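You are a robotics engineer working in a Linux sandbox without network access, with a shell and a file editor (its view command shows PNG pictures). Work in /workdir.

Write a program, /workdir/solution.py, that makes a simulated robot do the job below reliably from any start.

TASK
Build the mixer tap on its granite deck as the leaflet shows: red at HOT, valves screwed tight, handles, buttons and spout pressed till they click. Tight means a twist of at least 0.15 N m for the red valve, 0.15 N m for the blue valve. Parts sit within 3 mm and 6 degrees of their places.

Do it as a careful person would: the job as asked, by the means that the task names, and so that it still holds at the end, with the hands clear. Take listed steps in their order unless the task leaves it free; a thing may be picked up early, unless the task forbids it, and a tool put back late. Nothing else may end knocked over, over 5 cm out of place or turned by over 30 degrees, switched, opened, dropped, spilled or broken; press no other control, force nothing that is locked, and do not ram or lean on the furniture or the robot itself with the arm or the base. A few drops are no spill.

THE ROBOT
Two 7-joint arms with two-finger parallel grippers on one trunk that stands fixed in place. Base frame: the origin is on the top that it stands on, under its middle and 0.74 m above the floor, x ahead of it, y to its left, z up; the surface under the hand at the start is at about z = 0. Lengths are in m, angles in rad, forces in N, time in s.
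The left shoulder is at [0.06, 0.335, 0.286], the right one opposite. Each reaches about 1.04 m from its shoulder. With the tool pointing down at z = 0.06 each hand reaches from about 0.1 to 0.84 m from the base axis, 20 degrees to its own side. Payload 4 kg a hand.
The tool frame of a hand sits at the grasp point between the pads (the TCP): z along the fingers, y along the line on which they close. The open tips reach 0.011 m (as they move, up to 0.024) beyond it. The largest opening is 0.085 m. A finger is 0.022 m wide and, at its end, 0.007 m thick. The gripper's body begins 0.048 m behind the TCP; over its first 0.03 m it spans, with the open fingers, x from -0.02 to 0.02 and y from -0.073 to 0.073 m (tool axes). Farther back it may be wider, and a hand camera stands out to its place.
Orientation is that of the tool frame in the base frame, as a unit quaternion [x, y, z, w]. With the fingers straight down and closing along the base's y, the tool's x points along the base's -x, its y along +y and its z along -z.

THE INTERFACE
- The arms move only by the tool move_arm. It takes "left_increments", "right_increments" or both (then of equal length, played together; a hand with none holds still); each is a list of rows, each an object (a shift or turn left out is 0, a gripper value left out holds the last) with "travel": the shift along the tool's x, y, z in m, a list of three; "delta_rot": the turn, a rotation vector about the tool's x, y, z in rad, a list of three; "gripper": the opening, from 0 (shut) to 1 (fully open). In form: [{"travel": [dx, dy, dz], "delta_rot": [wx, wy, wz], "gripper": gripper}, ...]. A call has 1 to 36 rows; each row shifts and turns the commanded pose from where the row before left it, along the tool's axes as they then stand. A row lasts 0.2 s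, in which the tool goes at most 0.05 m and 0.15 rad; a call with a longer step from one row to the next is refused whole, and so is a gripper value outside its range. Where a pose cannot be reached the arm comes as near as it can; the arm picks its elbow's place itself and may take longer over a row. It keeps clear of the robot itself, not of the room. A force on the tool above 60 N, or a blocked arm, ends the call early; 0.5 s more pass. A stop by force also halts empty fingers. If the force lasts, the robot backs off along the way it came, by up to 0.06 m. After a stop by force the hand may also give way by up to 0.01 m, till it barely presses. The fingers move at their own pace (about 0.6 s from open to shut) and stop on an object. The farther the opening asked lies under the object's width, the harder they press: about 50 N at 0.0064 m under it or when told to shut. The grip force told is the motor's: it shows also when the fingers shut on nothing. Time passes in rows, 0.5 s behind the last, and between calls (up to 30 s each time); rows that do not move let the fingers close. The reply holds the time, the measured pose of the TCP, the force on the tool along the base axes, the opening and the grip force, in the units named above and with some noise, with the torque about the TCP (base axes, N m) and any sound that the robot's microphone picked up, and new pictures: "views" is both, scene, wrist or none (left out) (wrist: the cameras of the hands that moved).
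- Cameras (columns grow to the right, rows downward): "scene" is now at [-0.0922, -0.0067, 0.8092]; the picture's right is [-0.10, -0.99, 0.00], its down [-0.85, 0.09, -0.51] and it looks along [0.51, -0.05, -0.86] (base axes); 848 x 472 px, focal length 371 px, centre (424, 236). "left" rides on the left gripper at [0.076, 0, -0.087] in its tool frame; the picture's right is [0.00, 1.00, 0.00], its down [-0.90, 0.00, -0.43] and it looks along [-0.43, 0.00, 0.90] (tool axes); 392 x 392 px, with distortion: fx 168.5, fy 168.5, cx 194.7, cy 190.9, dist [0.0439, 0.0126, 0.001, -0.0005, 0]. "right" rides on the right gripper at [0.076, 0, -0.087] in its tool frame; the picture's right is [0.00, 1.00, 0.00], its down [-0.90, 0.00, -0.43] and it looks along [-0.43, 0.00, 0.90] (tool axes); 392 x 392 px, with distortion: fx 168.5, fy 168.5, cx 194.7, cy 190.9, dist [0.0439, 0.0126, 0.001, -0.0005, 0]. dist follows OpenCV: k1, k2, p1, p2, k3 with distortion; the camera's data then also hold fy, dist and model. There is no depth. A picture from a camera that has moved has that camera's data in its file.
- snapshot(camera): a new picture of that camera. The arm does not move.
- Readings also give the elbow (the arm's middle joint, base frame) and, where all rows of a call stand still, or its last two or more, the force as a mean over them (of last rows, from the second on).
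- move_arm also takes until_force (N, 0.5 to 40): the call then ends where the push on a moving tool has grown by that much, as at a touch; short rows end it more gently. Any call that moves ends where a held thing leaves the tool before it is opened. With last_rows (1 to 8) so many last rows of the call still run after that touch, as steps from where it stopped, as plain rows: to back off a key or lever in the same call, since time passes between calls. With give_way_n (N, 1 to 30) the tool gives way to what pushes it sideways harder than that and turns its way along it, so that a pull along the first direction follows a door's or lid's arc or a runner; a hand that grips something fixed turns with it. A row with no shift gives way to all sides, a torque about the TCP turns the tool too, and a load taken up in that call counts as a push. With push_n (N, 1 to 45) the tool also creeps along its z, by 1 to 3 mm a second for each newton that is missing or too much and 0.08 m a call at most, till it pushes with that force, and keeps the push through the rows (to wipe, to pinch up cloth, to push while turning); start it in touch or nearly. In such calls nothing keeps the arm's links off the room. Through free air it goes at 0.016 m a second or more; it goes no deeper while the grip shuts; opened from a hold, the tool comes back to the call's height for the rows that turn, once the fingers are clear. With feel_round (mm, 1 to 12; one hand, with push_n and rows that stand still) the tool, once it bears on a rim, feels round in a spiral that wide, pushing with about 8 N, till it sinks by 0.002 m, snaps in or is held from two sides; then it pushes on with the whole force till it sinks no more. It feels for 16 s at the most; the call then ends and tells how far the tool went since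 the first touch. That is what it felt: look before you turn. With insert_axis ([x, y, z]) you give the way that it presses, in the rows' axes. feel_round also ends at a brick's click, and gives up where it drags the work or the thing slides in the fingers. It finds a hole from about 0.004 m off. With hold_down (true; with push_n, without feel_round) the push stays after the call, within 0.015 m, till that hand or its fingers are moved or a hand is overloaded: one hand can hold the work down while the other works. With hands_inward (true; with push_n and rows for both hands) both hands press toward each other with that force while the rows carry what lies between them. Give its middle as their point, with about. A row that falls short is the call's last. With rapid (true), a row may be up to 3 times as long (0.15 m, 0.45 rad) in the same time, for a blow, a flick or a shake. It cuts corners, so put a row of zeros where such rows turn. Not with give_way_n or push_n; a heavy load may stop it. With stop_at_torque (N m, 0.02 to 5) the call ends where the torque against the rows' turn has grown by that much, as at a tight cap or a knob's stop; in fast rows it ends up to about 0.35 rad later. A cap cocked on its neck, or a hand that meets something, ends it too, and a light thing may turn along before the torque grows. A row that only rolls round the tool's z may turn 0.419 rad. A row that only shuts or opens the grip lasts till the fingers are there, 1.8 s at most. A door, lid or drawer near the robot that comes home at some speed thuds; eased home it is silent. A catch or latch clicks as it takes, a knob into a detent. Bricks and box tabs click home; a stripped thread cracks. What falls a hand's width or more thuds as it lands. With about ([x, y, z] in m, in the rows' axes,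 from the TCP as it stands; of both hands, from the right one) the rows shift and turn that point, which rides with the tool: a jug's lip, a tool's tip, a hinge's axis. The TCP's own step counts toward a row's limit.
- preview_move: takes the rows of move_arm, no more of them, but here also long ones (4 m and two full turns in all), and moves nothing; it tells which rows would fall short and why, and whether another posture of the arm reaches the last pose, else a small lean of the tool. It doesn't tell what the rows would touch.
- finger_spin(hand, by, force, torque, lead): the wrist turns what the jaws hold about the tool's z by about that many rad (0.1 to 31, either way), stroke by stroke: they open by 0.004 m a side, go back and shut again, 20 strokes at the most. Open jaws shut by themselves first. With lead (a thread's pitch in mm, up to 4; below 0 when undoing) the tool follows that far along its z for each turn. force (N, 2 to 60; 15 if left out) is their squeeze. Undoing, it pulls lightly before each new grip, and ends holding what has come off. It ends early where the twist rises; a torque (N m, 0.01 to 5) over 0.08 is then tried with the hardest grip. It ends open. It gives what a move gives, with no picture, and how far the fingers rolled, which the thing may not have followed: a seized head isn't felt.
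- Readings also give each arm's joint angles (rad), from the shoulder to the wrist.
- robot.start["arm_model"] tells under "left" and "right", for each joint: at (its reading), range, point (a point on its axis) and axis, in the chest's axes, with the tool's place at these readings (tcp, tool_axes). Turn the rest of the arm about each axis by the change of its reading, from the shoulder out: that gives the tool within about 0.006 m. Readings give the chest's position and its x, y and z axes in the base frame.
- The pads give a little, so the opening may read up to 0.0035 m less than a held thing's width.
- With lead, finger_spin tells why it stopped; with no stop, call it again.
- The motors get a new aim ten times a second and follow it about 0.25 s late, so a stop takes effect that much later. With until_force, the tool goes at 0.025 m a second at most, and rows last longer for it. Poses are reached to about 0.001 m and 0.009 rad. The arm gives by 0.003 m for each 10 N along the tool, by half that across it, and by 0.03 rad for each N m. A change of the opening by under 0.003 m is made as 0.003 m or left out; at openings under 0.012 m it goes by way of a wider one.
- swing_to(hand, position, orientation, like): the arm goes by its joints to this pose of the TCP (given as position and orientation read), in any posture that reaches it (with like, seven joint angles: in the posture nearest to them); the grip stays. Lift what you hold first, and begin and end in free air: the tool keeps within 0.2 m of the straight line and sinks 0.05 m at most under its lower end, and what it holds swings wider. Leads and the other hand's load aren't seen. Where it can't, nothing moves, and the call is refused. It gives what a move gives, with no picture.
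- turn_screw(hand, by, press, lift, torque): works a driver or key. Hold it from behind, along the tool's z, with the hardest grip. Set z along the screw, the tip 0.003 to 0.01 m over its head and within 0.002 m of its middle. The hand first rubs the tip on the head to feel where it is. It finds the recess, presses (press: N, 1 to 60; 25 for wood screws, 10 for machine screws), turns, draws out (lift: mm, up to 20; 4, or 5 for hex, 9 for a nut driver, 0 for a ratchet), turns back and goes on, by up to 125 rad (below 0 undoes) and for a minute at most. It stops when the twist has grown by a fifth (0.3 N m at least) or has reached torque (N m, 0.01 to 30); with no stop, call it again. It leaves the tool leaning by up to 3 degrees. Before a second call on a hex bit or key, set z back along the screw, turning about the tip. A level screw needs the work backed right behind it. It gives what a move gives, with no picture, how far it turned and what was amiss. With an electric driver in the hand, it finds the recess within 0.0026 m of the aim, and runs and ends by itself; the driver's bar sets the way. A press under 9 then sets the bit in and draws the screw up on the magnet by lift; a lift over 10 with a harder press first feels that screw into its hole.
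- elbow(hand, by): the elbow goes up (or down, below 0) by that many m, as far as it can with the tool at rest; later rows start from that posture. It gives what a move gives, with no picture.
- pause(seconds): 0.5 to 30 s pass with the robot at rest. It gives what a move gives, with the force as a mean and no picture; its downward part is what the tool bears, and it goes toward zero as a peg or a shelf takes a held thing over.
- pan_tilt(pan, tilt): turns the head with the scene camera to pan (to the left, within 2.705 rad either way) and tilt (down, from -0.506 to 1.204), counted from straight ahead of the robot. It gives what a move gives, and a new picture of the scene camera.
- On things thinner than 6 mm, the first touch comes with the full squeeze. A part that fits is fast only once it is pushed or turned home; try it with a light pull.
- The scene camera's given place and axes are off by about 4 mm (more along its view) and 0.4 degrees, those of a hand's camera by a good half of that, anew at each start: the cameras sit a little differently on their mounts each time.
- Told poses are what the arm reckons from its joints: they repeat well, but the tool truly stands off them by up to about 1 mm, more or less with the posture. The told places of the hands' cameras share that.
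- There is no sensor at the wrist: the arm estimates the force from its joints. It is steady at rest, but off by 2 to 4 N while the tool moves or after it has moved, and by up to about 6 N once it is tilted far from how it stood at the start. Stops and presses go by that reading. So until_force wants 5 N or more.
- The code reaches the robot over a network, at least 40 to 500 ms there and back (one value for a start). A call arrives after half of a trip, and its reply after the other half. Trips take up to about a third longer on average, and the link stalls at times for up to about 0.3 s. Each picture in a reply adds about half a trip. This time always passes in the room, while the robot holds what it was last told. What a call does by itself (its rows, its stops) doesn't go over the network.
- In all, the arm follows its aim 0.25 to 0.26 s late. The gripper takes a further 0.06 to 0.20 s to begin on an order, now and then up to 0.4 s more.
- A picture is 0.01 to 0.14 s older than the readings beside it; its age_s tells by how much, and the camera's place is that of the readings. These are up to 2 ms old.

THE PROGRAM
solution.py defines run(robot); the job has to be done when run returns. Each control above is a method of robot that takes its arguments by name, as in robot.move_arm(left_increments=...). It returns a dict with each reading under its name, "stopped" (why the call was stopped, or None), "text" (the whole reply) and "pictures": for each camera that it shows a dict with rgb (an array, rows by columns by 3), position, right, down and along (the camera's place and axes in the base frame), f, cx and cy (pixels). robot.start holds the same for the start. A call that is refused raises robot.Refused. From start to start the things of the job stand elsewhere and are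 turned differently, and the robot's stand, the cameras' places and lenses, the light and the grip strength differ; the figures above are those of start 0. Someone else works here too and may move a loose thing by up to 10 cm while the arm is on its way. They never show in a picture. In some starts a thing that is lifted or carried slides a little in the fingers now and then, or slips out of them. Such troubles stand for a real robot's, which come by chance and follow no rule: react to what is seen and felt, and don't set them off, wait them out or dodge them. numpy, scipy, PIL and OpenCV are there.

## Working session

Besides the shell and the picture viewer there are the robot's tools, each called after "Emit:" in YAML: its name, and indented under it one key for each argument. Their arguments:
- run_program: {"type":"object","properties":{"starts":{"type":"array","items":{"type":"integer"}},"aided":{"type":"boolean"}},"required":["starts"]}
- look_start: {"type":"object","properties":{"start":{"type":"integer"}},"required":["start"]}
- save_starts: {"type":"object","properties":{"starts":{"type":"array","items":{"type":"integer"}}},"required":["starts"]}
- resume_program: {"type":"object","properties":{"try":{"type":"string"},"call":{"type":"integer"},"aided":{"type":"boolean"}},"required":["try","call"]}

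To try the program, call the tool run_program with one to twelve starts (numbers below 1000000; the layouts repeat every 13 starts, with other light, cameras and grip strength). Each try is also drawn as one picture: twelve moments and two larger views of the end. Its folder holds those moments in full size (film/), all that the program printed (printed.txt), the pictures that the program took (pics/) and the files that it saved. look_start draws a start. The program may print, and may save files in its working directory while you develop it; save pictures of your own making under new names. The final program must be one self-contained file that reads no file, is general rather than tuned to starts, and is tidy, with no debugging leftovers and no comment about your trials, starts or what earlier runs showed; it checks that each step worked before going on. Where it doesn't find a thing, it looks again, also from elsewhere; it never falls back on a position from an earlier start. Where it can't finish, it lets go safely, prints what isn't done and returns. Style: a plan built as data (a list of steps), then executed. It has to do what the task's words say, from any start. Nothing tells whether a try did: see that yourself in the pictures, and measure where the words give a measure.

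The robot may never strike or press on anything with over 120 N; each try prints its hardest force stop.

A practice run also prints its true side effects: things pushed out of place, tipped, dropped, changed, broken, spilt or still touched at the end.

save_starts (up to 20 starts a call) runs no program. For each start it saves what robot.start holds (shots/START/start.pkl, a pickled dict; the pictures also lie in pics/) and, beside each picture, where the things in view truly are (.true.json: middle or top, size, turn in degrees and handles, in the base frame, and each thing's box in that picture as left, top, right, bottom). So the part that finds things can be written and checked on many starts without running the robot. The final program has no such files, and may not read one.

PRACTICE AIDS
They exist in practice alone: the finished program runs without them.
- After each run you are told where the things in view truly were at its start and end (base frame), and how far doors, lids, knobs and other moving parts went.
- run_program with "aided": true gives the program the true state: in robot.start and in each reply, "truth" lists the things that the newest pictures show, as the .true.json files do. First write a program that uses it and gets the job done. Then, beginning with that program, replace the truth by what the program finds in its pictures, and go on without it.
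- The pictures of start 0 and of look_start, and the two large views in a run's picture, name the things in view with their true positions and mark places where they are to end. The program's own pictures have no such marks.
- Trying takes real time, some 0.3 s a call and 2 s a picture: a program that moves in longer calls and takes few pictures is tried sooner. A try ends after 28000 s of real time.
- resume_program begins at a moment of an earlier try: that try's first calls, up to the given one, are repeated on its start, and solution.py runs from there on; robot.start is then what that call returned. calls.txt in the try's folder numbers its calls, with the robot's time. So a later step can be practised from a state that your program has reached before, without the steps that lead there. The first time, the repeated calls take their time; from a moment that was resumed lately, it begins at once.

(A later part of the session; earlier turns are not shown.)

Emit:
run_program:
  starts: [13,15,18,20,21,23,14,24]
  aided: true

```text
start 13: the program ran to its end; ended at 769 s after 387 calls; force stops 0; side effects: none; picture: runs/024_start13/film.png
truly, at the start (base frame, m): granite tap deck middle [0.437, -0.135, 0.062], turned 124.0 degrees; cover plate middle [0.725, -0.352, 0.022], turned -139.0 degrees; flat rosette middle [0.723, -0.18, 0.014], turned 131.0 degrees; bell shroud middle [0.368, 0.144, 0.024], turned 133.0 degrees; spline sleeve middle [0.322, 0.193, 0.017], turned 133.0 degrees; flat rosette middle [0.667, -0.229, 0.014], turned 131.0 degrees; bell shroud middle [0.317, 0.096, 0.024], turned 133.0 degrees; spline sleeve middle [0.278, 0.152, 0.017], turned 133.0 degrees; tall spout collar middle [0.612, -0.291, 0.024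], turned 131.0 degrees; spout bush middle [0.582, -0.363, 0.014], turned 131.0 degrees; red valve middle [0.712, -0.277, 0.04], turned 131.0 degrees; cross handle middle [0.257, 0.05, 0.026], turned 133.0 degrees; red button middle [0.234, 0.199, 0.018], turned 133.0 degrees; blue valve middle [0.765, -0.231, 0.04], turned 131.0 degrees; cross handle middle [0.199, -0.005, 0.026], turned 133.0 degrees; blue button middle [0.275, 0.239, 0.018], turned 133.0 degrees
truly, at the end (base frame, m): granite tap deck middle [0.437, -0.135, 0.062], turned 124.0 degrees; cover plate middle [0.438, -0.135, 0.078], turned 124.0 degrees; flat rosette middle [0.489, -0.209, 0.088], turned 94.0 degrees; bell shroud middle [0.489, -0.209, 0.108], turned 36.0 degrees; flat rosette middle [0.387, -0.061, 0.088], turned -146.0 degrees; bell shroud middle [0.386, -0.06, 0.108], turned 155.0 degrees; tall spout collar middle [0.437, -0.134, 0.098], turned 94.0 degrees; spout bush middle [0.437, -0.134, 0.118], turned 124.0 degrees; cross handle middle [0.488, -0.209, 0.14], turned 35.0 degrees; red button middle [0.488, -0.209, 0.159], turned 35.0 degrees; cross handle middle [0.387, -0.06, 0.14], turned 124.0 degrees; blue button middle [0.387, -0.06, 0.159], turned 156.0 degrees; swan neck spout middle [0.471, -0.109, 0.184], turned 127.0 degrees; mixer tap leaflet middle [0.334, -0.363, 0.133], turned 133.0 degrees

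start 15: the program ran to its end; ended at 819 s after 366 calls; force stops 0; side effects: none; picture: runs/024_start15/film.png
truly, at the start (base frame, m): granite tap deck middle [0.459, 0.005, 0.062], turned 69.0 degrees; cover plate middle [0.445, -0.397, 0.022], turned 173.0 degrees; flat rosette middle [0.572, -0.28, 0.014], turned 83.0 degrees; bell shroud middle [0.565, 0.217, 0.024], turned 90.0 degrees; spline sleeve middle [0.565, 0.285, 0.017], turned 90.0 degrees; flat rosette middle [0.498, -0.271, 0.014], turned 83.0 degrees; bell shroud middle [0.495, 0.217, 0.024], turned 90.0 degrees; spline sleeve middle [0.505, 0.285, 0.017], turned 90.0 degrees; tall spout collar middle [0.415, -0.272, 0.024], turned 83.0 degrees; spout bush middle [0.341, -0.298, 0.014], turned 83.0 degrees; red valve middle [0.493, -0.337, 0.04], turned 83.0 degrees; cross handle middle [0.42, 0.225, 0.026], turned 90.0 degrees; red button middle [0.505, 0.35, 0.018], turned 90.0 degrees; blue valve middle [0.562, -0.346, 0.04], turned 83.0 degrees; cross handle middle [0.34, 0.225, 0.026], turned 90.0 degrees; blue button middle [0.562, 0.35, 0.018], turned 90.0 degrees
truly, at the end (base frame, m): granite tap deck middle [0.459, 0.005, 0.062], turned 69.0 degrees; cover plate middle [0.459, 0.005, 0.078], turned -111.0 degrees; flat rosette middle [0.427, -0.078, 0.088], turned 157.0 degrees; bell shroud middle [0.426, -0.078, 0.108], turned -22.0 degrees; flat rosette middle [0.492, 0.089, 0.088], turned 157.0 degrees; bell shroud middle [0.493, 0.088, 0.108], turned -16.0 degrees; tall spout collar middle [0.459, 0.004, 0.098], turned 68.0 degrees; spout bush middle [0.46, 0.005, 0.118], turned 67.0 degrees; cross handle middle [0.426, -0.079, 0.14], turned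 68.0 degrees; red button middle [0.426, -0.08, 0.16], turned -96.0 degrees; cross handle middle [0.492, 0.088, 0.14], turned 70.0 degrees; blue button middle [0.492, 0.088, 0.159], turned 8.0 degrees; swan neck spout middle [0.499, -0.011, 0.184], turned 69.0 degrees; valve board middle [0.453, -0.332, 0.012], turned 83.0 degrees

start 18: the program ran to its end; ended at 836 s after 403 calls; force stops 0; side effects: none; picture: runs/024_start18/film.png
truly, at the start (base frame, m): granite tap deck middle [0.475, 0.1, 0.062], turned 97.0 degrees; cover plate middle [0.478, -0.293, 0.022], turned -174.0 degrees; flat rosette middle [0.576, -0.151, 0.014], turned 96.0 degrees; bell shroud middle [0.565, 0.317, 0.024], turned 90.0 degrees; spline sleeve middle [0.565, 0.385, 0.017], turned 90.0 degrees; flat rosette middle [0.501, -0.159, 0.014], turned 96.0 degrees; bell shroud middle [0.495, 0.317, 0.024], turned 90.0 degrees; spline sleeve middle [0.505, 0.385, 0.017], turned 90.0 degrees; tall spout collar middle [0.421, -0.179, 0.024], turned 96.0 degrees; spout bush middle [0.355, -0.221, 0.014], turned 96.0 degrees; red valve middle [0.511, -0.224, 0.04], turned 96.0 degrees; cross handle middle [0.42, 0.325, 0.026], turned 90.0 degrees; red button middle [0.505, 0.45, 0.018], turned 90.0 degrees; blue valve middle [0.581, -0.217, 0.04], turned 96.0 degrees; cross handle middle [0.34, 0.325, 0.026], turned 90.0 degrees; blue button middle [0.562, 0.45, 0.018], turned 90.0 degrees
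truly, at the end (base frame, m): granite tap deck middle [0.475, 0.1, 0.062], turned 97.0 degrees; cover plate middle [0.475, 0.1, 0.078], turned -83.0 degrees; flat rosette middle [0.485, 0.01, 0.088], turned -177.0 degrees; bell shroud middle [0.486, 0.011, 0.108], turned 2.0 degrees; flat rosette middle [0.465, 0.19, 0.088], turned 157.0 degrees; bell shroud middle [0.464, 0.19, 0.108], turned 37.0 degrees; tall spout collar middle [0.476, 0.101, 0.098], turned 67.0 degrees; spout bush middle [0.475, 0.1, 0.118], turned 83.0 degrees; cross handle middle [0.486, 0.011, 0.14], turned 96.0 degrees; red button middle [0.486, 0.011, 0.159], turned 7.0 degrees; cross handle middle [0.464, 0.189, 0.14], turned 97.0 degrees; blue button middle [0.464, 0.189, 0.159], turned 7.0 degrees; swan neck spout middle [0.517, 0.105, 0.184], turned 97.0 degrees; handle board middle [0.45, 0.385, 0.016], turned 90.0 degrees

start 20: the program ran to its end; ended at 817 s after 368 calls; force stops 0; side effects: none; picture: runs/024_start20/film.png
truly, at the start (base frame, m): granite tap deck middle [0.504, 0.089, 0.062], turned 103.0 degrees; cover plate middle [0.458, -0.279, 0.022], turned -176.0 degrees; flat rosette middle [0.561, -0.141, 0.014], turned 94.0 degrees; bell shroud middle [0.557, 0.326, 0.024], turned 89.0 degrees; spline sleeve middle [0.559, 0.394, 0.017], turned 89.0 degrees; flat rosette middle [0.486, -0.146, 0.014], turned 94.0 degrees; bell shroud middle [0.487, 0.327, 0.024], turned 89.0 degrees; spline sleeve middle [0.499, 0.395, 0.017], turned 89.0 degrees; tall spout collar middle [0.405, -0.162, 0.024], turned 94.0 degrees; spout bush middle [0.337, -0.201, 0.014], turned 94.0 degrees; red valve middle [0.493, -0.212, 0.04], turned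 94.0 degrees; cross handle middle [0.413, 0.336, 0.026], turned 89.0 degrees; red button middle [0.5, 0.46, 0.018], turned 89.0 degrees; blue valve middle [0.563, -0.207, 0.04], turned 94.0 degrees; cross handle middle [0.333, 0.338, 0.026], turned 89.0 degrees; blue button middle [0.557, 0.459, 0.018], turned 89.0 degrees
truly, at the end (base frame, m): granite tap deck middle [0.504, 0.089, 0.062], turned 103.0 degrees; cover plate middle [0.503, 0.09, 0.078], turned 103.0 degrees; flat rosette middle [0.525, 0.001, 0.088], turned 74.0 degrees; bell shroud middle [0.525, 0.001, 0.108], turned 10.0 degrees; flat rosette middle [0.483, 0.178, 0.088], turned 73.0 degrees; bell shroud middle [0.484, 0.177, 0.108], turned 12.0 degrees; tall spout collar middle [0.504, 0.089, 0.098], turned 74.0 degrees; spout bush middle [0.504, 0.09, 0.118], turned 74.0 degrees; cross handle middle [0.525, 0.002, 0.14], turned 13.0 degrees; red button middle [0.525, 0.002, 0.159], turned -18.0 degrees; cross handle middle [0.484, 0.177, 0.14], turned 13.0 degrees; blue button middle [0.484, 0.177, 0.159], turned 13.0 degrees; swan neck spout middle [0.545, 0.099, 0.184], turned 103.0 degrees; handle board middle [0.444, 0.397, 0.016], turned 89.0 degrees

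start 21: the program ran to its end; ended at 900 s after 452 calls; force stops 0; side effects: none; picture: runs/024_start21/film.png
truly, at the start (base frame, m): granite tap deck middle [0.487, -0.025, 0.062], turned 85.0 degrees; cover plate middle [0.421, -0.403, 0.022], turned -178.0 degrees; flat rosette middle [0.528, -0.268, 0.014], turned 92.0 degrees; bell shroud middle [0.565, 0.216, 0.024], turned 92.0 degrees; spline sleeve middle [0.563, 0.284, 0.017], turned 92.0 degrees; flat rosette middle [0.453, -0.27, 0.014], turned 92.0 degrees; bell shroud middle [0.495, 0.214, 0.024], turned 92.0 degrees; spline sleeve middle [0.503, 0.282, 0.017], turned 92.0 degrees; tall spout collar middle [0.372, -0.285, 0.024], turned 92.0 degrees; spout bush middle [0.303, -0.322, 0.014], turned 92.0 degrees; red valve middle [0.459, -0.336, 0.04], turned 92.0 degrees; cross handle middle [0.42, 0.219, 0.026], turned 92.0 degrees; red button middle [0.501, 0.347, 0.018], turned 92.0 degrees; blue valve middle [0.529, -0.334, 0.04], turned 92.0 degrees; cross handle middle [0.34, 0.216, 0.026], turned 92.0 degrees; blue button middle [0.558, 0.349, 0.018], turned 92.0 degrees
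truly, at the end (base frame, m): granite tap deck middle [0.487, -0.025, 0.062], turned 85.0 degrees; cover plate middle [0.487, -0.025, 0.078], turned -95.0 degrees; flat rosette middle [0.48, -0.115, 0.088], turned 175.0 degrees; bell shroud middle [0.48, -0.115, 0.108], turned 25.0 degrees; flat rosette middle [0.495, 0.065, 0.088], turned 174.0 degrees; bell shroud middle [0.495, 0.064, 0.108], turned 24.0 degrees; tall spout collar middle [0.487, -0.024, 0.098], turned 55.0 degrees; spout bush middle [0.487, -0.024, 0.118], turned 54.0 degrees; cross handle middle [0.48, -0.115, 0.14], turned 85.0 degrees; red button middle [0.48, -0.115, 0.159], turned -6.0 degrees; cross handle middle [0.495, 0.065, 0.14], turned 85.0 degrees; blue button middle [0.495, 0.065, 0.159], turned -6.0 degrees; swan neck spout middle [0.529, -0.029, 0.184], turned 85.0 degrees; valve board middle [0.419, -0.338, 0.012], turned 92.0 degrees

start 23: the program ran to its end; ended at 898 s after 403 calls; force stops 0; side effects: none; picture: runs/024_start23/film.png
truly, at the start (base frame, m): granite tap deck middle [0.475, 0.042, 0.062], turned 93.0 degrees; cover plate middle [0.505, -0.333, 0.022], turned 176.0 degrees; flat rosette middle [0.626, -0.211, 0.014], turned 86.0 degrees; bell shroud middle [0.614, 0.273, 0.024], turned 89.0 degrees; spline sleeve middle [0.616, 0.341, 0.017], turned 89.0 degrees; flat rosette middle [0.551, -0.205, 0.014], turned 86.0 degrees; bell shroud middle [0.544, 0.274, 0.024], turned 89.0 degrees; spline sleeve middle [0.556, 0.342, 0.017], turned 89.0 degrees; tall spout collar middle [0.469, -0.21, 0.024], turned 86.0 degrees; spout bush middle [0.396, -0.239, 0.014], turned 86.0 degrees; red valve middle [0.549, -0.271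, 0.04], turned 86.0 degrees; cross handle middle [0.469, 0.284, 0.026], turned 89.0 degrees; red button middle [0.558, 0.407, 0.018], turned 89.0 degrees; blue valve middle [0.619, -0.276, 0.04], turned 86.0 degrees; cross handle middle [0.39, 0.286, 0.026], turned 89.0 degrees; blue button middle [0.615, 0.406, 0.018], turned 89.0 degrees
truly, at the end (base frame, m): granite tap deck middle [0.475, 0.042, 0.062], turned 93.0 degrees; cover plate middle [0.476, 0.042, 0.078], turned -87.0 degrees; flat rosette middle [0.479, -0.047, 0.088], turned 148.0 degrees; bell shroud middle [0.479, -0.047, 0.108], turned 1.0 degrees; flat rosette middle [0.471, 0.132, 0.088], turned 144.0 degrees; bell shroud middle [0.472, 0.131, 0.108], turned 1.0 degrees; tall spout collar middle [0.475, 0.042, 0.098], turned 61.0 degrees; spout bush middle [0.476, 0.042, 0.118], turned 61.0 degrees; cross handle middle [0.479, -0.048, 0.14], turned 92.0 degrees; red button middle [0.479, -0.048, 0.159], turned 1.0 degrees; cross handle middle [0.471, 0.132, 0.14], turned 93.0 degrees; blue button middle [0.471, 0.132, 0.159], turned 1.0 degrees; swan neck spout middle [0.518, 0.043, 0.184], turned 92.0 degrees; handle board middle [0.501, 0.344, 0.016], turned 89.0 degrees

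start 14: the program ran to its end; ended at 770 s after 345 calls; force stops 0; side effects: none; picture: runs/024_start14/film.png
truly, at the start (base frame, m): granite tap deck middle [0.441, -0.174, 0.062], turned 134.0 degrees; cover plate middle [0.712, -0.401, 0.022], turned -126.0 degrees; flat rosette middle [0.673, -0.233, 0.014], turned 144.0 degrees; bell shroud middle [0.374, 0.062, 0.024], turned 133.0 degrees; spline sleeve middle [0.327, 0.112, 0.017], turned 133.0 degrees; flat rosette middle [0.628, -0.294, 0.014], turned 144.0 degrees; bell shroud middle [0.323, 0.014, 0.024], turned 133.0 degrees; spline sleeve middle [0.283, 0.071, 0.017], turned 133.0 degrees; tall spout collar middle [0.589, -0.366, 0.024], turned 144.0 degrees; spout bush middle [0.575, -0.443, 0.014], turned 144.0 degrees; red valve middle [0.683, -0.33, 0.04], turned 144.0 degrees; cross handle middle [0.263, -0.031, 0.026], turned 133.0 degrees; red button middle [0.239, 0.118, 0.018], turned 133.0 degrees; blue valve middle [0.725, -0.274, 0.04], turned 144.0 degrees; cross handle middle [0.205, -0.087, 0.026], turned 133.0 degrees; blue button middle [0.28, 0.157, 0.018], turned 133.0 degrees
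truly, at the end (base frame, m): granite tap deck middle [0.441, -0.174, 0.062], turned 134.0 degrees; cover plate middle [0.442, -0.174, 0.078], turned 134.0 degrees; flat rosette middle [0.504, -0.238, 0.088], turned 76.0 degrees; bell shroud middle [0.504, -0.238, 0.108], turned 45.0 degrees; flat rosette middle [0.379, -0.11, 0.088], turned 134.0 degrees; bell shroud middle [0.378, -0.109, 0.108], turned 46.0 degrees; tall spout collar middle [0.441, -0.174, 0.098], turned 104.0 degrees; spout bush middle [0.441, -0.174, 0.118], turned 104.0 degrees; cross handle middle [0.504, -0.238, 0.14], turned 44.0 degrees; red button middle [0.504, -0.238, 0.159], turned 16.0 degrees; cross handle middle [0.378, -0.109, 0.14], turned 44.0 degrees; blue button middle [0.378, -0.109, 0.159], turned 46.0 degrees; swan neck spout middle [0.472, -0.145, 0.184], turned 133.0 degrees; mixer tap leaflet middle [0.318, -0.466, 0.133], turned 136.0 degrees

start 24: the program ran to its end; ended at 1345 s after 724 calls; force stops 0; side effects: none; picture: runs/024_start24/film.png
truly, at the start (base frame, m): granite tap deck middle [0.484, -0.128, 0.062], turned 128.0 degrees; cover plate middle [0.692, -0.405, 0.022], turned -137.0 degrees; flat rosette middle [0.684, -0.232, 0.014], turned 133.0 degrees; bell shroud middle [0.387, 0.058, 0.024], turned 135.0 degrees; spline sleeve middle [0.339, 0.106, 0.017], turned 135.0 degrees; flat rosette middle [0.629, -0.284, 0.014], turned 133.0 degrees; bell shroud middle [0.338, 0.009, 0.024], turned 135.0 degrees; spline sleeve middle [0.297, 0.064, 0.017], turned 135.0 degrees; tall spout collar middle [0.577, -0.348, 0.024], turned 133.0 degrees; spout bush middle [0.551, -0.422, 0.014], turned 133.0 degrees; red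 valve middle [0.677, -0.33, 0.04], turned 133.0 degrees; cross handle middle [0.279, -0.039, 0.026], turned 135.0 degrees; red button middle [0.251, 0.11, 0.018], turned 135.0 degrees; blue valve middle [0.728, -0.282, 0.04], turned 133.0 degrees; cross handle middle [0.223, -0.095, 0.026], turned 135.0 degrees; blue button middle [0.291, 0.15, 0.018], turned 135.0 degrees
truly, at the end (base frame, m): granite tap deck middle [0.484, -0.128, 0.062], turned 128.0 degrees; cover plate middle [0.484, -0.129, 0.078], turned 128.0 degrees; flat rosette middle [0.538, -0.2, 0.088], turned 82.0 degrees; bell shroud middle [0.538, -0.2, 0.108], turned -22.0 degrees; flat rosette middle [0.429, -0.057, 0.088], turned 129.0 degrees; bell shroud middle [0.429, -0.056, 0.108], turned 127.0 degrees; tall spout collar middle [0.484, -0.128, 0.098], turned 99.0 degrees; spout bush middle [0.483, -0.128, 0.118], turned 129.0 degrees; cross handle middle [0.538, -0.2, 0.14], turned 128.0 degrees; red button middle [0.538, -0.2, 0.159], turned 7.0 degrees; cross handle middle [0.429, -0.057, 0.14], turned 37.0 degrees; blue button middle [0.429, -0.057, 0.159], turned 37.0 degrees; swan neck spout middle [0.086, 0.061, 0.02], turned -90.0 degrees; mixer tap leaflet middle [0.318, -0.464, 0.133], turned 135.0 degrees
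Traceback (most recent call last):
  File "solution.py", line 1878, in run
    job.carry_out(step)
    ~~~~~~~~~~~~~^^^^^^
  File "solution.py", line 1735, in carry_out
    raise Setback(f"{step}: {trouble}")
<run_path>.Setback: spout (middle): no hand can carry the spout
```

```bash
cd /workdir; python3 dev/odd.py 024 | cut -c1-900; for s in 13 15 18 20 21 23 14 24; do echo -n "$s snaps "; grep -c snap runs/024_start$s/trace.txt; grep "^turned" runs/024_start$s/trace.txt | tr '\n' ' '; echo; done
```

```text
13 > 10 cross handl: touched 50.9, pressed -0.4 || 16 spout : pv, touched 32.3, pressed -0.6, touched 32.4, pressed -2.1
14 > 1 cover plate: felt -0.4
15 > 11 cross handl: touched 50.2, pressed -1.1
18 > 1 cover plate: touched -0.6, pressed -0.6, touched -0.9, pressed -0.4 || 9 sleeve : felt 50.4 || 10 cross handl: touched 50.9, pressed -0.3 || 12 red button : felt 78.3 || 16 spout : touched 32.2, pressed 1.1, touched 32.0, pressed -1.4, touched 32.0, pressed 0.3, SETBACK it does not click
20 > 1 cover plate: felt -2.1 || 6 shroud : felt 18.9 || 8 sleeve : felt 49.8 || 16 spout : touched 31.8, pressed 0.4, touched 31.8, pressed -0.8
21 > 1 cover plate: felt 25.2, felt 11.9, touched 20.1, pressed 19.4, touched 3.7, pressed 3.7, touched 19.3, pressed 19.3, touched 3.4, pressed 3.4, touched 19.3, pressed 5.0, touched -1.6, pressed -1.6, touched -1.8, pressed -1.5, touched -1.7, pressed -1.7, SETBACK it does not lie down, touched -1.8, pressed -1.5, touched -1.7, pressed -1.7 || 13 blue button: felt 77.7 || 16 spout : touched 31.0, pressed 0.0, touched 30.9, pressed -4.6
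23 > 5 rosette : thud, held thing left, SETBACK it slipped out of the fingers || 10 cross handl: touched 49.8, pressed -0.6, touched 50.0, pressed -1.2 || 16 spout : touched 30.7, pressed -0.1, touched 31.1, pressed -0.8
24 > 1 cover plate: SETBACK it slipped in the fingers, held thing left, felt 26.0 || 4 rosette : held thing left, SETBACK it slipped in the fingers || 8 sleeve : felt 47.8 || 10 cross handl: touched 50.6, pressed -0.6 || 11 cross handl: SETBACK it is not where it was, touched 50.5, pressed 0.7, touched 50.8, pressed -0.5 || 16 spout : SETBACK it does not go into its place, pv, out of reach, SETBACK the fingers did not close on it as they should, pv, out of reach, SETBACK the fingers did not close on it as they should, pv, SETBACK no hand can carry the spout, pv, SETBACK no hand can carry the spout, pv, SETBACK no hand can carry the spout, pv, SETBACK no hand can carry the spout, pv, SETBACK no hand can carry the spout, pv, SETBACK no hand can carry the spout, pv, SETBACK no hand can carry the spout
13 snaps 5
turned 24.5 turned 25.2 
15 snaps 5
turned 25.5 turned 25.8 
18 snaps 5
turned 25.2 turned 25.3 
20 snaps 5
turned 24.5 turned 24.5 
21 snaps 5
turned 25.2 turned 25.3 
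23 snaps 5
turned 25.2 turned 24.5 
14 snaps 5
turned 24.5 turned 24.5 
24 snaps 4
turned 25.3 turned 25.2 
```

```bash
cd /workdir; for s in 18 21; do awk '/^===== spout/{d=1} d' runs/024_start$s/trace.txt | sed -e 's/  */ /g; s/ J7.*//; s/ tilt \[[^]]*\]//' | cut -c1-170 | grep -v "^deck\|SAVED" | sed -n '/^watch/,$p' | head -42; echo; done
```

```text
watch 0.45 [-0.5 1. 1.3] r[0. 0. 0.1] [ 0.2 0. -2. ] 
374 773.6 L 4 [475.8 99.8 256.1] yaw -173.0 F [0.1, -0.4, -1.0] T [0.28, 0.17, 0.11] w 0.0207 46.6
375 774.8 L 2 [475.8 99.6 247.4] yaw -173.0 F [1.3, 0.5, -1.1] T [0.16, 0.4, -0.07] w 0.0207 47.0
376 775.6 L 1 [475.9 99.2 246.6] yaw -173.0 F [1.3, -0.8, -1.5] T [0.39, 0.45, -0.01] w 0.0207 47.0
377 777.7 L 7 {'until_force': 6} [476.6 99.5 226.3] yaw -173.0 F [0.6, 0.1, -1.8] T [0.01, 0.3, 0.06] w 0.0207 47.3
 >> stopped in row 7 (left hand): FORCE
foot 31.0
378 780.2 L 9 {'until_force': 26} [478.5 99.4 226.2] yaw -172.9 F [2.5, -0.5, 0.1] T [0.39, 0.18, -0.04] w 0.0207 46.5
 >> stopped in row 9 (left hand): FORCE
proud -0.1
379 781.6 L 1 [85.0] [476.6 99.2 225.7] yaw -172.9 F [0.8, -0.8, 0.4] T [0.24, 0.17, -0.02] w 0.0848 0.0
380 783.6 L 7 [477.2 99.3 309.6] yaw -172.9 F [0.4, -0.4, -0.2] T [0.31, 0.13, 0.0] w 0.0848 0.1
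seen 0.38
381 785.5 L 4 [54.0] [396.3 89.4 297.2] yaw -172.8 F [2.3, -0.8, 0.7] T [0.25, 0.07, 0.28] w 0.0541 0.0
382 788.0 L 10 [462.9 97.4 173.3] yaw -172.7 F [1.1, -1.3, 0.6] T [0.36, 0.35, 0.4] w 0.0541 0.0
383 789.2 L 1 [24.0] [462.8 97.2 174.4] yaw -173.3 F [-1.0, 0.8, 1.6] T [0.13, 0.03, 0.18] w 0.024 0.0
384 791.4 L 7 {'until_force': 6} [462.6 97.6 160.8] yaw -172.9 F [0.6, -1.4, 2.6] T [0.21, 0.21, 0.3] w 0.024 0.7
 >> stopped in row 7 (left hand): FORCE
touched 32.2
385 794.2 L 11 {'until_force': 34} [461. 97.6 160.7] yaw -172.8 F [-4.8, -0.3, 5.7] T [0.24, 0.13, 0.25] w 0.0216 2.1
 >> stopped in row 11 (left hand): FORCE
pressed 1.1
386 795.5 L 1 [54.0] [466.3 98.1 173. ] yaw -173.3 F [2.0, -0.7, 1.2] T [0.2, 0.22, -0.02] w 0.0544 0.0
387 798.8 L 10 [396.6 90.3 296.3] yaw -173.1 F [2.0, -1.8, 0.1] T [0.16, 0.33, 0.21] w 0.0544 0.0
388 800.3 L 1 [54.0] [396.6 90.4 297.8] yaw -173.3 F [2.5, -1.5, -0.3] T [0.22, 0.31, 0.26] w 0.0544 0.0
389 802.9 L 10 [463.3 98.4 174.6] yaw -172.7 F [1.5, -0.9, 0.8] T [0.18, 0.25, 0.47] w 0.0544 0.1
390 804.1 L 1 [24.0] [463.2 98.8 174.4] yaw -172.7 F [0.7, -0.9, 0.8] T [0.2, 0.12, 0.44] w 0.0245 0.0
391 806.4 L 7 {'until_force': 6} [462.7 97.9 160.6] yaw -172.6 F [-0.4, -0.4, 1.1] T [0.16, 0.1, 0.17] w 0.0248 0.7
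 >> stopped in row 7 (left hand): FORCE
touched 32.0
392 809.4 L 12 {'until_force': 40} [458.6 97.4 158.2] yaw -172.8 F [-4.0, 0.7, 6.6] T [0.28, 0.4, 0.22] w 0.0236 3.0
 >> stopped in row 12 (left hand): FORCE
pressed -1.4
393 810.7 L 1 [54.0] [465.3 98. 172.3] yaw -172.8 F [1.0, -0.6, 0.0] T [0.0, 0.07, 0.04] w 0.0544 0.1
394 813.2 L 10 [396.9 89.7 295.7] yaw -173.0 F [1.9, -0.6, -0.2] T [0.36, 0.08, 0.15] w 0.0544 0.0
395 814.0 L 1 [54.0] [397.3 89.9 295.2] yaw -172.9 F [1.8, -0.8, -0.1] T [0.39, 0.08, 0.17] w 0.0544 0.0
396 816.6 L 10 [463.8 97.1 173.9] yaw -173.0 F [2.6, -1.1, 0.7] T [0.13, 0.23, 0.2] w 0.0544 0.1
397 817.8 L 1 [24.0] [464.1 97.5 173.7] yaw -173.0 F [1.1, -0.3, 0.9] T [0.01, 0.17, 0.17] w 0.0245 0.2
398 820.0 L 7 {'until_force': 6} [462.5 97.7 160.6] yaw -173.0 F [0.4, 0.2, 2.3] T [0.11, 0.15, 0.26] w 0.0245 0.8
 >> stopped in row 7 (left hand): FORCE
touched 32.0
399 822.8 L 12 {'until_force': 40} [461.4 97.4 159.9] yaw -172.5 F [-1.8, 1.2, 4.6] T [0.19, 0.39, 0.18] w 0.0213 1.3

watch 0.45 [ 0.3 -2. -0.4] r[ 0. 0. -5.4] [1.8 0. 1. ] TRUE [ 2.2 -1.7 1.5] yaw -1 tilt 1
430 852.2 L 4 [486.6 -23.1 253.2] yaw 175.2 F [0.9, -0.3, -1.8] T [0.18, 0.38, 0.06] w 0.0208 41.7
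431 853.4 L 2 [486.4 -23.3 244.9] yaw 175.2 F [-1.1, 0.3, -0.6] T [-0.02, -0.05, 0.13] w 0.0208 41.3
432 854.1 L 1 [488.1 -23.5 244.6] yaw 175.6 F [-0.7, 0.1, -1.4] T [0.04, -0.02, 0.06] w 0.0208 42.1
433 856.1 L 7 {'until_force': 6} [487.2 -23.6 226. ] yaw 175.6 F [-0.3, 0.7, -1.3] T [-0.01, -0.06, 0.18] w 0.0208 42.1
 >> stopped in row 7 (left hand): FORCE
foot 32.9
434 858.5 L 9 {'until_force': 26} [487.6 -24.5 225.3] yaw 175.8 F [-3.2, 4.0, 24.0] T [0.2, 0.14, 0.17] w 0.0208 42.2
proud 1.2
435 860.3 L 1 [85.0] [487.4 -24.2 224.8] yaw 175.6 F [-1.6, -0.4, 1.9] T [0.07, -0.1, 0.1] w 0.0848 0.0
436 862.3 L 7 [486.9 -22.9 292.9] yaw 175.6 F [-0.4, -0.3, 1.6] T [0.15, -0.06, 0.11] w 0.0848 0.1
seen 0.42
437 863.9 L 4 [54.0] [408.2 -16.9 298.2] yaw 175.5 F [-1.3, -1.0, 2.0] T [0.22, -0.09, 0.27] w 0.0541 0.1
438 866.5 L 10 [475.5 -23. 174.6] yaw 175.6 F [-0.9, 0.4, 1.3] T [-0.08, 0.0, 0.2] w 0.0541 0.0
439 867.6 L 1 [24.0] [475.1 -22.8 175. ] yaw 175.6 F [-1.2, 0.0, 1.5] T [0.01, 0.0, 0.22] w 0.024 0.0
440 869.8 L 7 {'until_force': 6} [474.3 -23. 160.3] yaw 175.6 F [-1.8, 0.8, 2.6] T [0.06, 0.01, 0.18] w 0.024 0.3
 >> stopped in row 7 (left hand): FORCE
touched 31.0
441 872.9 L 11 {'until_force': 34} [473. -22.9 160.3] yaw 175.8 F [-5.2, 1.5, 5.9] T [0.08, 0.04, 0.07] w 0.0218 1.6
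 >> stopped in row 11 (left hand): FORCE
pressed 0.0
442 874.1 L 1 [54.0] [477.2 -22.1 173.7] yaw 175.3 F [-2.2, 0.1, 0.9] T [-0.02, -0.23, 0.05] w 0.0544 0.1
443 876.7 L 10 [409.9 -16.3 297.7] yaw 175.6 F [-1.1, -0.4, 0.9] T [0.12, -0.08, 0.07] w 0.0544 0.0
444 877.4 L 1 [54.0] [410.2 -16.5 297.2] yaw 175.7 F [-1.2, -0.5, 0.9] T [0.13, -0.08, 0.09] w 0.0544 0.2
445 880.0 L 10 [476.4 -21.6 173.6] yaw 175.7 F [-1.2, -0.7, 2.1] T [-0.02, 0.03, 0.2] w 0.0544 0.1
446 881.1 L 1 [24.0] [476.3 -21.9 175. ] yaw 175.6 F [-1.5, -0.5, 2.4] T [-0.03, -0.03, 0.19] w 0.0243 0.1
447 883.4 L 7 {'until_force': 6} [474.8 -23.1 160.2] yaw 175.6 F [-1.9, -0.9, 4.0] T [0.19, -0.02, 0.32] w 0.0243 0.9
 >> stopped in row 7 (left hand): FORCE
touched 30.9
448 886.8 L 12 {'until_force': 40} [473.1 -23.1 155.7] yaw 175.7 F [-14.9, 8.8, 38.2] T [0.61, -0.1, 0.39] w 0.0285 22.7
 >> heard: snap
pressed -4.6
449 888.1 L 1 [54.0] [477.3 -22.3 154.8] yaw 175.4 F [-0.9, -0.3, 1.3] T [-0.01, -0.03, -0.02] w 0.0541 0.1
450 890.8 L 11 [408.5 -16.7 298.6] yaw 175.4 F [-2.1, 0.8, 1.1] T [-0.03, -0.22, 0.02] w 0.0541 0.0
451 891.8 L 2 [408. -16.8 379.9] yaw 175.4 F [-0.1, -0.8, 0.3] T [0.08, -0.02, 0.03] w 0.0541 0.1
452 900.3 L swing_to [420.2 539.9 400.2] yaw 118.7 F [-0.8, -0.6, 1.1] T [0.21, -0.05, -0.01] w 0.0541 0.0
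```

```bash
cd /workdir; awk '/^===== spout/{d=1} d' runs/024_start24/trace.txt | sed -e 's/  */ /g; s/ J7.*//; s/ T \[[^]]*\]//' | cut -c1-190 | grep -v "^deck\|SAVED" | grep -v " L " | head -75
```

```text
===== spout (middle)
400 912.0 R 5 [ 483.9 -128.8 379.2] yaw 157.0 tilt [3.2 5.5] F [1.9, -0.5, -1.4] w 0.0524 0.1
401 920.5 R swing_to [ 420.2 -540.4 399.9] yaw -118.9 tilt [-2.7 0.7] F [0.1, -0.7, -0.3] w 0.0524 0.0
plan left cost 0.78 lean 0.05 0.0 to tilt 0 [ 483.3 -128.6 103.7] room 51.8
A [ 1. 0.7 -0.2] r[-0.1 0.6 6.2] 0.68
B [ 1.5 -0.3 -0.1] r[-0.3 0.2 0.5] 0.45 AB [-0. -0.4 0.2] r[-0.1 -1.3 2.6] 0.56
truth 
 >> stopped in row 3 (left hand): FORCE
foot 49.9
 >> stopped in row 3 (left hand): FORCE
foot 50.1
 >> stopped in row 3 (left hand): FORCE
foot 50.1
SETBACK it does not go into its place
 >> stopped in row 5 (left hand): FORCE
spots [156.1 8.1 0. ] [] [(array([118.1, 28. , 0. ]), 0.54), (array([27.3, 86.9, 0. ]), 0.48), (array([151.9, 57.8, 0. ]), 0.47), (array([136.4, 102.6, 0. ]), 0.46)]
study [118.1 28. 0. ] 4 (np.float64(0.44), 95, array([80.5, 63.6, 13.7]), '')
preview left hand would fall short: row 6, 7, 8 (row 6: joint 6, 7 at its end (1 is at the shoulder); short by 0.071 m and 0.785 rad; another posture of the a
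preview left hand would fall short: row 5, 6, 7 (row 5: joint 6, 7 at its end (1 is at the shoulder); short by 0.073 m and 0.785 rad; another posture of the a
preview left hand would fall short: row 6, 7, 8 (row 6: joint 6, 7 at its end (1 is at the shoulder); short by 0.071 m and 0.803 rad; another posture of the a
preview left hand would fall short: row 2, 3, 4, 5 (row 2: joint 4 at its end (1 is at the shoulder); short by 0.039 m and 2.251 rad; another posture of the a
preview left hand would fall short: row 6, 7, 8 (row 6: joint 6, 7 at its end (1 is at the shoulder); short by 0.073 m and 0.768 rad; another posture of the a
preview left hand would fall short: row 6, 7, 8 (row 6: joint 6, 7 at its end (1 is at the shoulder); short by 0.073 m and 0.838 rad; another posture of the a
preview left hand would fall short: row 2, 3, 4, 5 (row 2: joint 4 at its end (1 is at the shoulder); short by 0.04 m and 2.199 rad; another posture of the ar
preview left hand would fall short: row 2, 3, 4, 5 (row 2: joint 4 at its end (1 is at the shoulder); short by 0.039 m and 2.321 rad; another posture of the a
preview right hand would fall short: row 4, 5, 6, 7, 8 (row 4: joint 2, 6, 7 at its end (1 is at the shoulder); short by 0.074 m and 0.0 rad; another posture 
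482 1078.9 R 1 [ 420.4 -540.1 399.9] yaw -118.9 tilt [-2.7 0.7] F [-0.4, -0.5, -0.6] w 0.0528 0.2
483 1079.9 R swing_to [ 420.4 -540.1 399.9] yaw -118.9 tilt [-2.7 0.7] F [-0.5, -0.5, -0.6] w 0.0528 0.1
preview left hand would fall short: row 2, 3, 4, 5 (row 2: joint 4 at its end (1 is at the shoulder); short by 0.253 m and 2.374 rad; another posture of the a
preview left hand would fall short: row 5, 6, 7 (row 5: joint 6, 7 at its end (1 is at the shoulder); short by 0.073 m and 0.855 rad; another posture of the a
plan left cost 1.8 lean -0.0 0.16 to tilt 0 [ 483.6 -127.4 103.7] room 173.9
preview left hand would fall short: row 2 (row 2: the arm would meet the robot's body; short by 0.087 m and 0.157 rad; no clear posture reaches the last pose 
A [-1.4 6.4 -0.5] r[ -0.5 0.9 -110.8] 0.39
 >> left hand out of reach, approached as far as the arm can: row 19 (row 19: joint 4 at its end (1 is at the shoulder); short by 0.005 m and 0.
B [0.2 1.1 1.4] r[ 0. -0.4 0.1] 0.42 AB [-0.1 0.9 1. ] r[-0.3 1. 3.9] 0.41
truth 
 >> left hand out of reach, approached as far as the arm can: row 1 (row 1: joint 4 at its end (1 is at the shoulder); short by 0.005 m and 0.05
 >> left hand out of reach, approached as far as the arm can: row 1 (row 1: joint 4 at its end (1 is at the shoulder); short by 0.011 m and 0.14
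SETBACK the fingers did not close on it as they should
preview left hand would fall short: row 1 (row 1: the arm would meet the robot's body; short by 0.022 m and 0.0 rad; no clear posture reaches the last pose fr
preview left hand would fall short: row 1, 2 (row 1: the arm would meet the robot's body; short by 0.007 m and 0.035 rad; no clear posture reaches the last po
spots [79.9 64.9 0. ] [] [(array([124.2, 27.1, 0. ]), 0.51), (array([141.9, 97.5, 0. ]), 0.48), (array([ 74.1, 102. , 0. ]), 0.47), (array([-99.1, -12.3, 0. ]), 0.47)]
study [124.2 27.1 0. ] 4 (np.float64(0.47), 96, array([81.2, 64.9, 12.5]), '')
preview left hand would fall short: row 5, 6, 7 (row 5: joint 6, 7 at its end (1 is at the shoulder); short by 0.072 m and 0.785 rad; another posture of the a
preview left hand would fall short: row 5, 6, 7 (row 5: joint 6, 7 at its end (1 is at the shoulder); short by 0.074 m and 0.803 rad; another posture of the a
preview left hand would fall short: row 6, 7, 8 (row 6: joint 6, 7 at its end (1 is at the shoulder); short by 0.072 m and 0.82 rad; another posture of the ar
preview left hand would fall short: row 2, 3, 4, 5 (row 2: joint 4 at its end (1 is at the shoulder); short by 0.041 m and 2.269 rad; another posture of the a
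preview left hand would fall short: row 6, 7, 8 (row 6: the arm would meet the robot's body; short by 0.212 m and 2.217 rad; another posture of the arm reache
preview left hand would fall short: row 6, 7, 8 (row 6: joint 6, 7 at its end (1 is at the shoulder); short by 0.074 m and 0.855 rad; another posture of the a
preview left hand would fall short: row 2, 3, 4, 5 (row 2: joint 4 at its end (1 is at the shoulder); short by 0.042 m and 2.199 rad; another posture of the a
preview left hand would fall short: row 5, 6, 7, 8 (row 5: the arm would meet the robot's body; short by 0.032 m and 0.0 rad; another posture of the arm reach
preview left hand would fall short: row 6, 7, 8 (row 6: joint 6, 7 at its end (1 is at the shoulder); short by 0.074 m and 0.89 rad; another posture of the ar
preview left hand would fall short: row 2, 3, 4, 5 (row 2: joint 4 at its end (1 is at the shoulder); short by 0.042 m and 2.147 rad; another posture of the a
preview right hand would fall short: row 3, 4, 5, 6, 7, 8 (row 3: joint 2, 7 at its end (1 is at the shoulder); short by 0.068 m and 0.0 rad; another posture 
527 1161.8 R 1 [ 420.4 -540.1 399.9] yaw -118.9 tilt [-2.7 0.7] F [-0.4, -0.6, -0.6] w 0.0528 0.2
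528 1162.7 R swing_to [ 420.4 -540.1 399.9] yaw -118.9 tilt [-2.7 0.7] F [-0.4, -0.5, -0.7] w 0.0528 0.0
preview left hand would fall short: row 2, 3, 4, 5 (row 2: joint 4 at its end (1 is at the shoulder); short by 0.252 m and 2.304 rad; another posture of the a
preview left hand would fall short: row 5, 6, 7 (row 5: joint 6, 7 at its end (1 is at the shoulder); short by 0.074 m and 0.908 rad; another posture of the a
plan left cost 2.17 lean -0.01 0.25 to tilt 0 [ 483.6 -127.4 103.7] room 183.9
preview left hand would fall short: row 2 (row 2: the arm would meet the robot's body; short by 0.084 m and 0.157 rad; no clear posture reaches the last pose 
A [-0.9 4.8 -0.5] r[ -0.3 1.7 -93.6] 0.37
 >> left hand out of reach, approached as far as the arm can: row 18 (row 18: joint 4 at its end (1 is at the shoulder); short by 0.005 m and 0.
B [-0.2 -0.6 1.5] r[ 0.2 -0.4 -0. ] 0.55 AB [-0.3 1.5 1.2] r[-0.7 -1.2 10.7] 0.39
truth 
 >> left hand out of reach, approached as far as the arm can: row 1 (row 1: joint 4 at its end (1 is at the shoulder); short by 0.005 m and 0.05
 >> left hand out of reach, approached as far as the arm can: row 1 (row 1: joint 4 at its end (1 is at the shoulder); short by 0.012 m and 0.14
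SETBACK the fingers did not close on it as they should
preview left hand would fall short: row 1 (row 1: the arm would meet the robot's body; short by 0.022 m and 0.0 rad; no clear posture reaches the last pose fr
preview left hand would fall short: row 1, 2 (row 1: the arm would meet the robot's body; short by 0.006 m and 0.017 rad; no clear posture reaches the last po
spots [81. 65.9 0. ] [] [(array([125.3, 28.1, 0. ]), 0.51), (array([135.2, 103.8, 0. ]), 0.48), (array([ 72.8, 101.2, 0. ]), 0.47), (array([155.5, 62.7, 0. ]), 0.45)]
study [125.3 28.1 0. ] 4 (np.float64(0.46), 95, array([80.9, 60.1, 16.5]), '')
preview left hand would fall short: row 5, 6, 7 (row 5: joint 6, 7 at its end (1 is at the shoulder); short by 0.079 m and 0.96 rad; another posture of the ar
preview left hand would fall short: row 5, 6, 7 (row 5: joint 6, 7 at its end (1 is at the shoulder); short by 0.082 m and 0.96 rad; another posture of the ar
preview left hand would fall short: row 6, 7, 8 (row 6: joint 6, 7 at its end (1 is at the shoulder); short by 0.079 m and 0.977 rad; another posture of the a
preview left hand would fall short: row 5, 6, 7 (row 5: joint 6, 7 at its end (1 is at the shoulder); short by 0.082 m and 0.942 rad; another posture of the a
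```

```bash
cd /workdir; awk '/^===== spout/{d=1} d' runs/024_start24/trace.txt | sed -e 's/  */ /g; s/ J7 [-0-9.]*//; s/ T \[[^]]*\]//' | cut -c1-160 | grep -v "SAVED" | sed -n '5,62p' | grep -v " R "; for s in 13 14 15 18 20 21 23; do grep -h "^watch" runs/024_start$s/trace.txt; done
```

```text
405 927.0 L 5 [85.0] [427. -57.8 151.8] yaw 127.2 tilt [-4.5 -0. ] F [0.2, 1.0, -0.7] w 0.0852 0.1 pic105 
407 929.7 L 7 [85.0] [ 536.6 -200.7 152.9] yaw 127.6 tilt [ 80. -90.6] F [-0.1, 1.8, -0.7] w 0.0852 0.1 pic106 
409 931.9 L 5 [85.0] [ 482.7 -128.9 152. ] yaw 98.8 tilt [-4.3 1.1] F [-0.2, 0.5, -0.7] w 0.0852 0.0 pic107 
411 934.8 L 9 [85.0] [ 482.6 -129.3 152.8] yaw 156.1 tilt [ 0. -0.] F [-1.4, 2.7, 0.1] w 0.0852 0.0 pic108 
413 938.2 L 11 [85.0] [ 482.6 -128.6 178.9] yaw -146.6 tilt [-3.8 -1.1] F [-0.3, 2.0, -1.1] w 0.0852 0.1 pic109 
415 941.5 L 11 [85.0] [ 482.5 -129. 167.8] yaw 156.2 tilt [121.4 269.3] F [-0.3, 1.3, -1.6] w 0.0852 0.0 pic110 
417 944.0 L 7 [85.0] [ 482.7 -129.1 167.7] yaw 127.4 tilt [-232.8 -180.7] F [-0.2, 1.8, -1.2] w 0.0852 0.2 pic111 
419 946.2 L 5 [85.0] [ 482.6 -128.3 167.6] yaw 127.3 tilt [ 179.5 -234.6] F [-0.1, 1.0, -0.9] w 0.0852 0.1 pic112 
421 948.6 L 5 [85.0] [ 483. -128.6 167.9] yaw 127.6 tilt [-88.2 132.2] F [-0.6, 0.8, -0.5] w 0.0852 0.1 pic113 
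plan left cost 0.78 lean 0.05 0.0 to tilt 0 [ 483.3 -128.6 103.7] room 51.8
424 956.6 L 10 [85.0] [154.1 13.9 190.4] yaw 135.2 tilt [-1.8 0.8] F [0.3, 1.5, -1.4] w 0.0852 0.1 pic114 
426 958.7 L 5 [85.0] [ 56.1 113.6 190. ] yaw 135.0 tilt [ 2.9 -3.4] F [-0.8, 1.3, -2.0] w 0.0852 0.0 pic115 
A [ 1. 0.7 -0.2] r[-0.1 0.6 6.2] 0.68
427 962.2 L 13 [37.0] [131.6 -17. 205.6] yaw 45.1 tilt [-35.6 -34.3] F [-0.4, 1.7, -0.8] w 0.0368 0.1 pic116 
B [ 1.5 -0.3 -0.1] r[-0.3 0.2 0.5] 0.45 AB [-0. -0.4 0.2] r[-0.1 -1.3 2.6] 0.56
truth 
428 965.9 L 14 {'until_force': 10} [131.5 -16.7 135.4] yaw 45.1 tilt [-35.6 -34.3] F [-1.1, 0.7, -0.7] w 0.0368 0.0 
429 966.9 L 1 [131.4 -16.8 131.7] yaw 45.1 tilt [-35.6 -34.3] F [-0.9, 1.2, -0.8] w 0.0368 0.1 
430 968.0 L 1 [0.0] [131.4 -16.6 131.7] yaw 45.1 tilt [-35.6 -34.3] F [-1.6, 1.2, -0.8] w 0.0208 40.8 
431 969.2 L 2 [131.1 -16.3 161.7] yaw 45.1 tilt [-36.7 -36.9] F [-1.1, 1.5, -3.9] w 0.0208 41.0 
432 973.5 L 17 [ 483.9 -127.9 253.9] yaw 37.1 tilt [1.3 2.5] F [-0.5, 0.9, -2.4] w 0.0208 40.0 pic117 
deck [1.2 1. 0.6] r[ 0. -0. 2.3]
433 975.3 L 3 [ 483.3 -127.6 343.1] yaw 37.3 tilt [ 65.4 -68.6] F [-0.6, 1.0, -4.0] w 0.0208 40.7 
434 976.9 L 4 [ 483.7 -126.5 253.4] yaw 37.4 tilt [1.9 0.6] F [0.6, 1.3, -1.6] w 0.0208 40.7 pic118 
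deck [-0.4 0. 0.5] r[ 0. -0. 0.4]
435 978.5 L 2 [ 483.6 -128. 245. ] yaw 37.4 tilt [1.3 2.5] F [-0.5, 1.8, -1.4] w 0.0208 40.7 
436 979.4 L 1 [ 483.6 -126.9 245. ] yaw 37.4 tilt [1.9 0.6] F [-0.5, 1.1, -1.8] w 0.0208 41.0 
437 980.8 L 7 {'until_force': 6} [ 483.4 -127. 242.9] yaw 37.4 tilt [1.3 2.5] F [0.2, 1.1, -2.0] w 0.0208 40.9 
 >> stopped in row 3 (left hand): FORCE
foot 49.9
438 981.8 L 1 [ 483.4 -127.2 253.2] yaw 37.4 tilt [1.9 0.6] F [-0.6, 1.5, -3.4] w 0.0208 41.1 
439 983.4 L 4 [ 483.2 -127.3 253.5] yaw 37.4 tilt [-0.6 1.9] F [-1.1, 0.8, -3.3] w 0.0208 40.8 pic119 
deck [ 0.1 -0. 0.2] r[ 0. -0. 0.2]
440 985.3 L 3 [ 483.7 -127.3 343.5] yaw 37.1 tilt [ 62.7 -67.5] F [0.7, 1.5, -3.8] w 0.0208 40.9 
441 986.9 L 4 [ 484.1 -127.1 252.5] yaw 37.1 tilt [-0. 6.3] F [-0.2, 0.7, -3.1] w 0.0208 40.4 pic120 
deck [ 0.2 -0. 0.4] r[ 0. -0. -1.]
442 988.4 L 2 [ 483.4 -127.2 244.4] yaw 37.1 tilt [-2.5 7.6] F [-1.4, 0.1, -3.9] w 0.0208 40.1 
443 989.4 L 1 [ 483.3 -127.3 244.9] yaw 37.1 tilt [-1.9 5.7] F [-1.6, 0.0, -3.9] w 0.0208 40.8 
444 990.8 L 7 {'until_force': 6} [ 483.2 -127.6 243.1] yaw 37.1 tilt [-1.9 5.7] F [-0.8, 1.2, -4.4] w 0.0208 41.0 
 >> stopped in row 3 (left hand): FORCE
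foot 50.1
445 991.7 L 1 [ 483. -127.7 252.6] yaw 37.1 tilt [-1.9 5.7] F [-1.0, 1.1, -3.9] w 0.0208 40.9 
446 993.3 L 4 [ 483.9 -126.6 253.1] yaw 37.1 tilt [-1.9 5.7] F [-1.6, 0.8, -3.7] w 0.0208 40.5 pic121 
deck [-0.2 0.4 0.5] r[ 0. 0. -0.3]
447 995.2 L 3 [ 484.2 -126.6 343.4] yaw 37.4 tilt [ 61.6 -69.9] F [-0.5, 2.3, -2.1] w 0.0208 39.9 
448 996.8 L 4 [ 483.7 -127.2 252.7] yaw 37.4 tilt [-3.1 -3.2] F [0.1, 2.6, -3.3] w 0.0208 40.4 pic122 
deck [-0.1 -0.6 0.8] r[-0. -0. 1.2]
449 998.4 L 2 [ 483.5 -127.8 244.8] yaw 37.4 tilt [-5.7 4.4] F [-0.8, 3.1, -3.3] w 0.0208 40.5 
450 999.3 L 1 [ 483.5 -127.7 244.3] yaw 37.3 tilt [-5.1 2.5] F [-0.6, 2.9, -3.9] w 0.0208 41.3 
451 1000.8 L 7 {'until_force': 6} [ 483.3 -127. 243.1] yaw 37.4 tilt [-5.7 4.4] F [-0.8, 3.5, -3.0] w 0.0208 40.3 
 >> stopped in row 3 (left hand): FORCE
foot 50.1
452 1001.7 L 1 [ 483. -127.2 252.7] yaw 37.4 tilt [-5.1 2.5] F [-0.8, 3.5, -4.0] w 0.0208 40.8 
SETBACK it does not go into its place
453 1005.7 L 16 [131.1 -16.2 161.2] yaw 44.7 tilt [-34.9 -36. ] F [-1.8, 1.2, -3.5] w 0.0208 40.5 
454 1007.4 L 9 {'until_force': 5} [132.4 -16.8 150.8] yaw 44.8 tilt [-36.4 -32.3] F [-1.1, 1.1, -1.9] w 0.0208 40.7 
 >> stopped in row 5 (left hand): FORCE
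455 1009.0 L 1 [85.0] [132.4 -16.8 151.2] yaw 45.1 tilt [-36.7 -36.9] F [-2.0, 1.0, -0.3] w 0.0852 0.0 
watch 0.45 [-0.9 -0.5  0.1] r[-0.   0.  -1.8] [1.8 0.  0. ] 
watch 0.45 [-0.5  1.   1.3] r[0.  0.  0.1] [ 0.2  0.  -2. ] 
watch 0.3 [-0.8 -0.1 -0.4] r[-0.   0.   2.2] [1. 0. 1.] 
watch 0.45 [ 0.3 -2.  -0.4] r[ 0.   0.  -5.4] [1.8 0.  1. ] TRUE [ 2.2 -1.7  1.5] yaw -1 tilt 1
watch 0.45 [-0.7 -0.8  0. ] r[-0.   0.   1.6] [ 0.7  0.  -2. ] TRUE [ 0.8 -0.9  0.2] yaw 0 tilt 0
```

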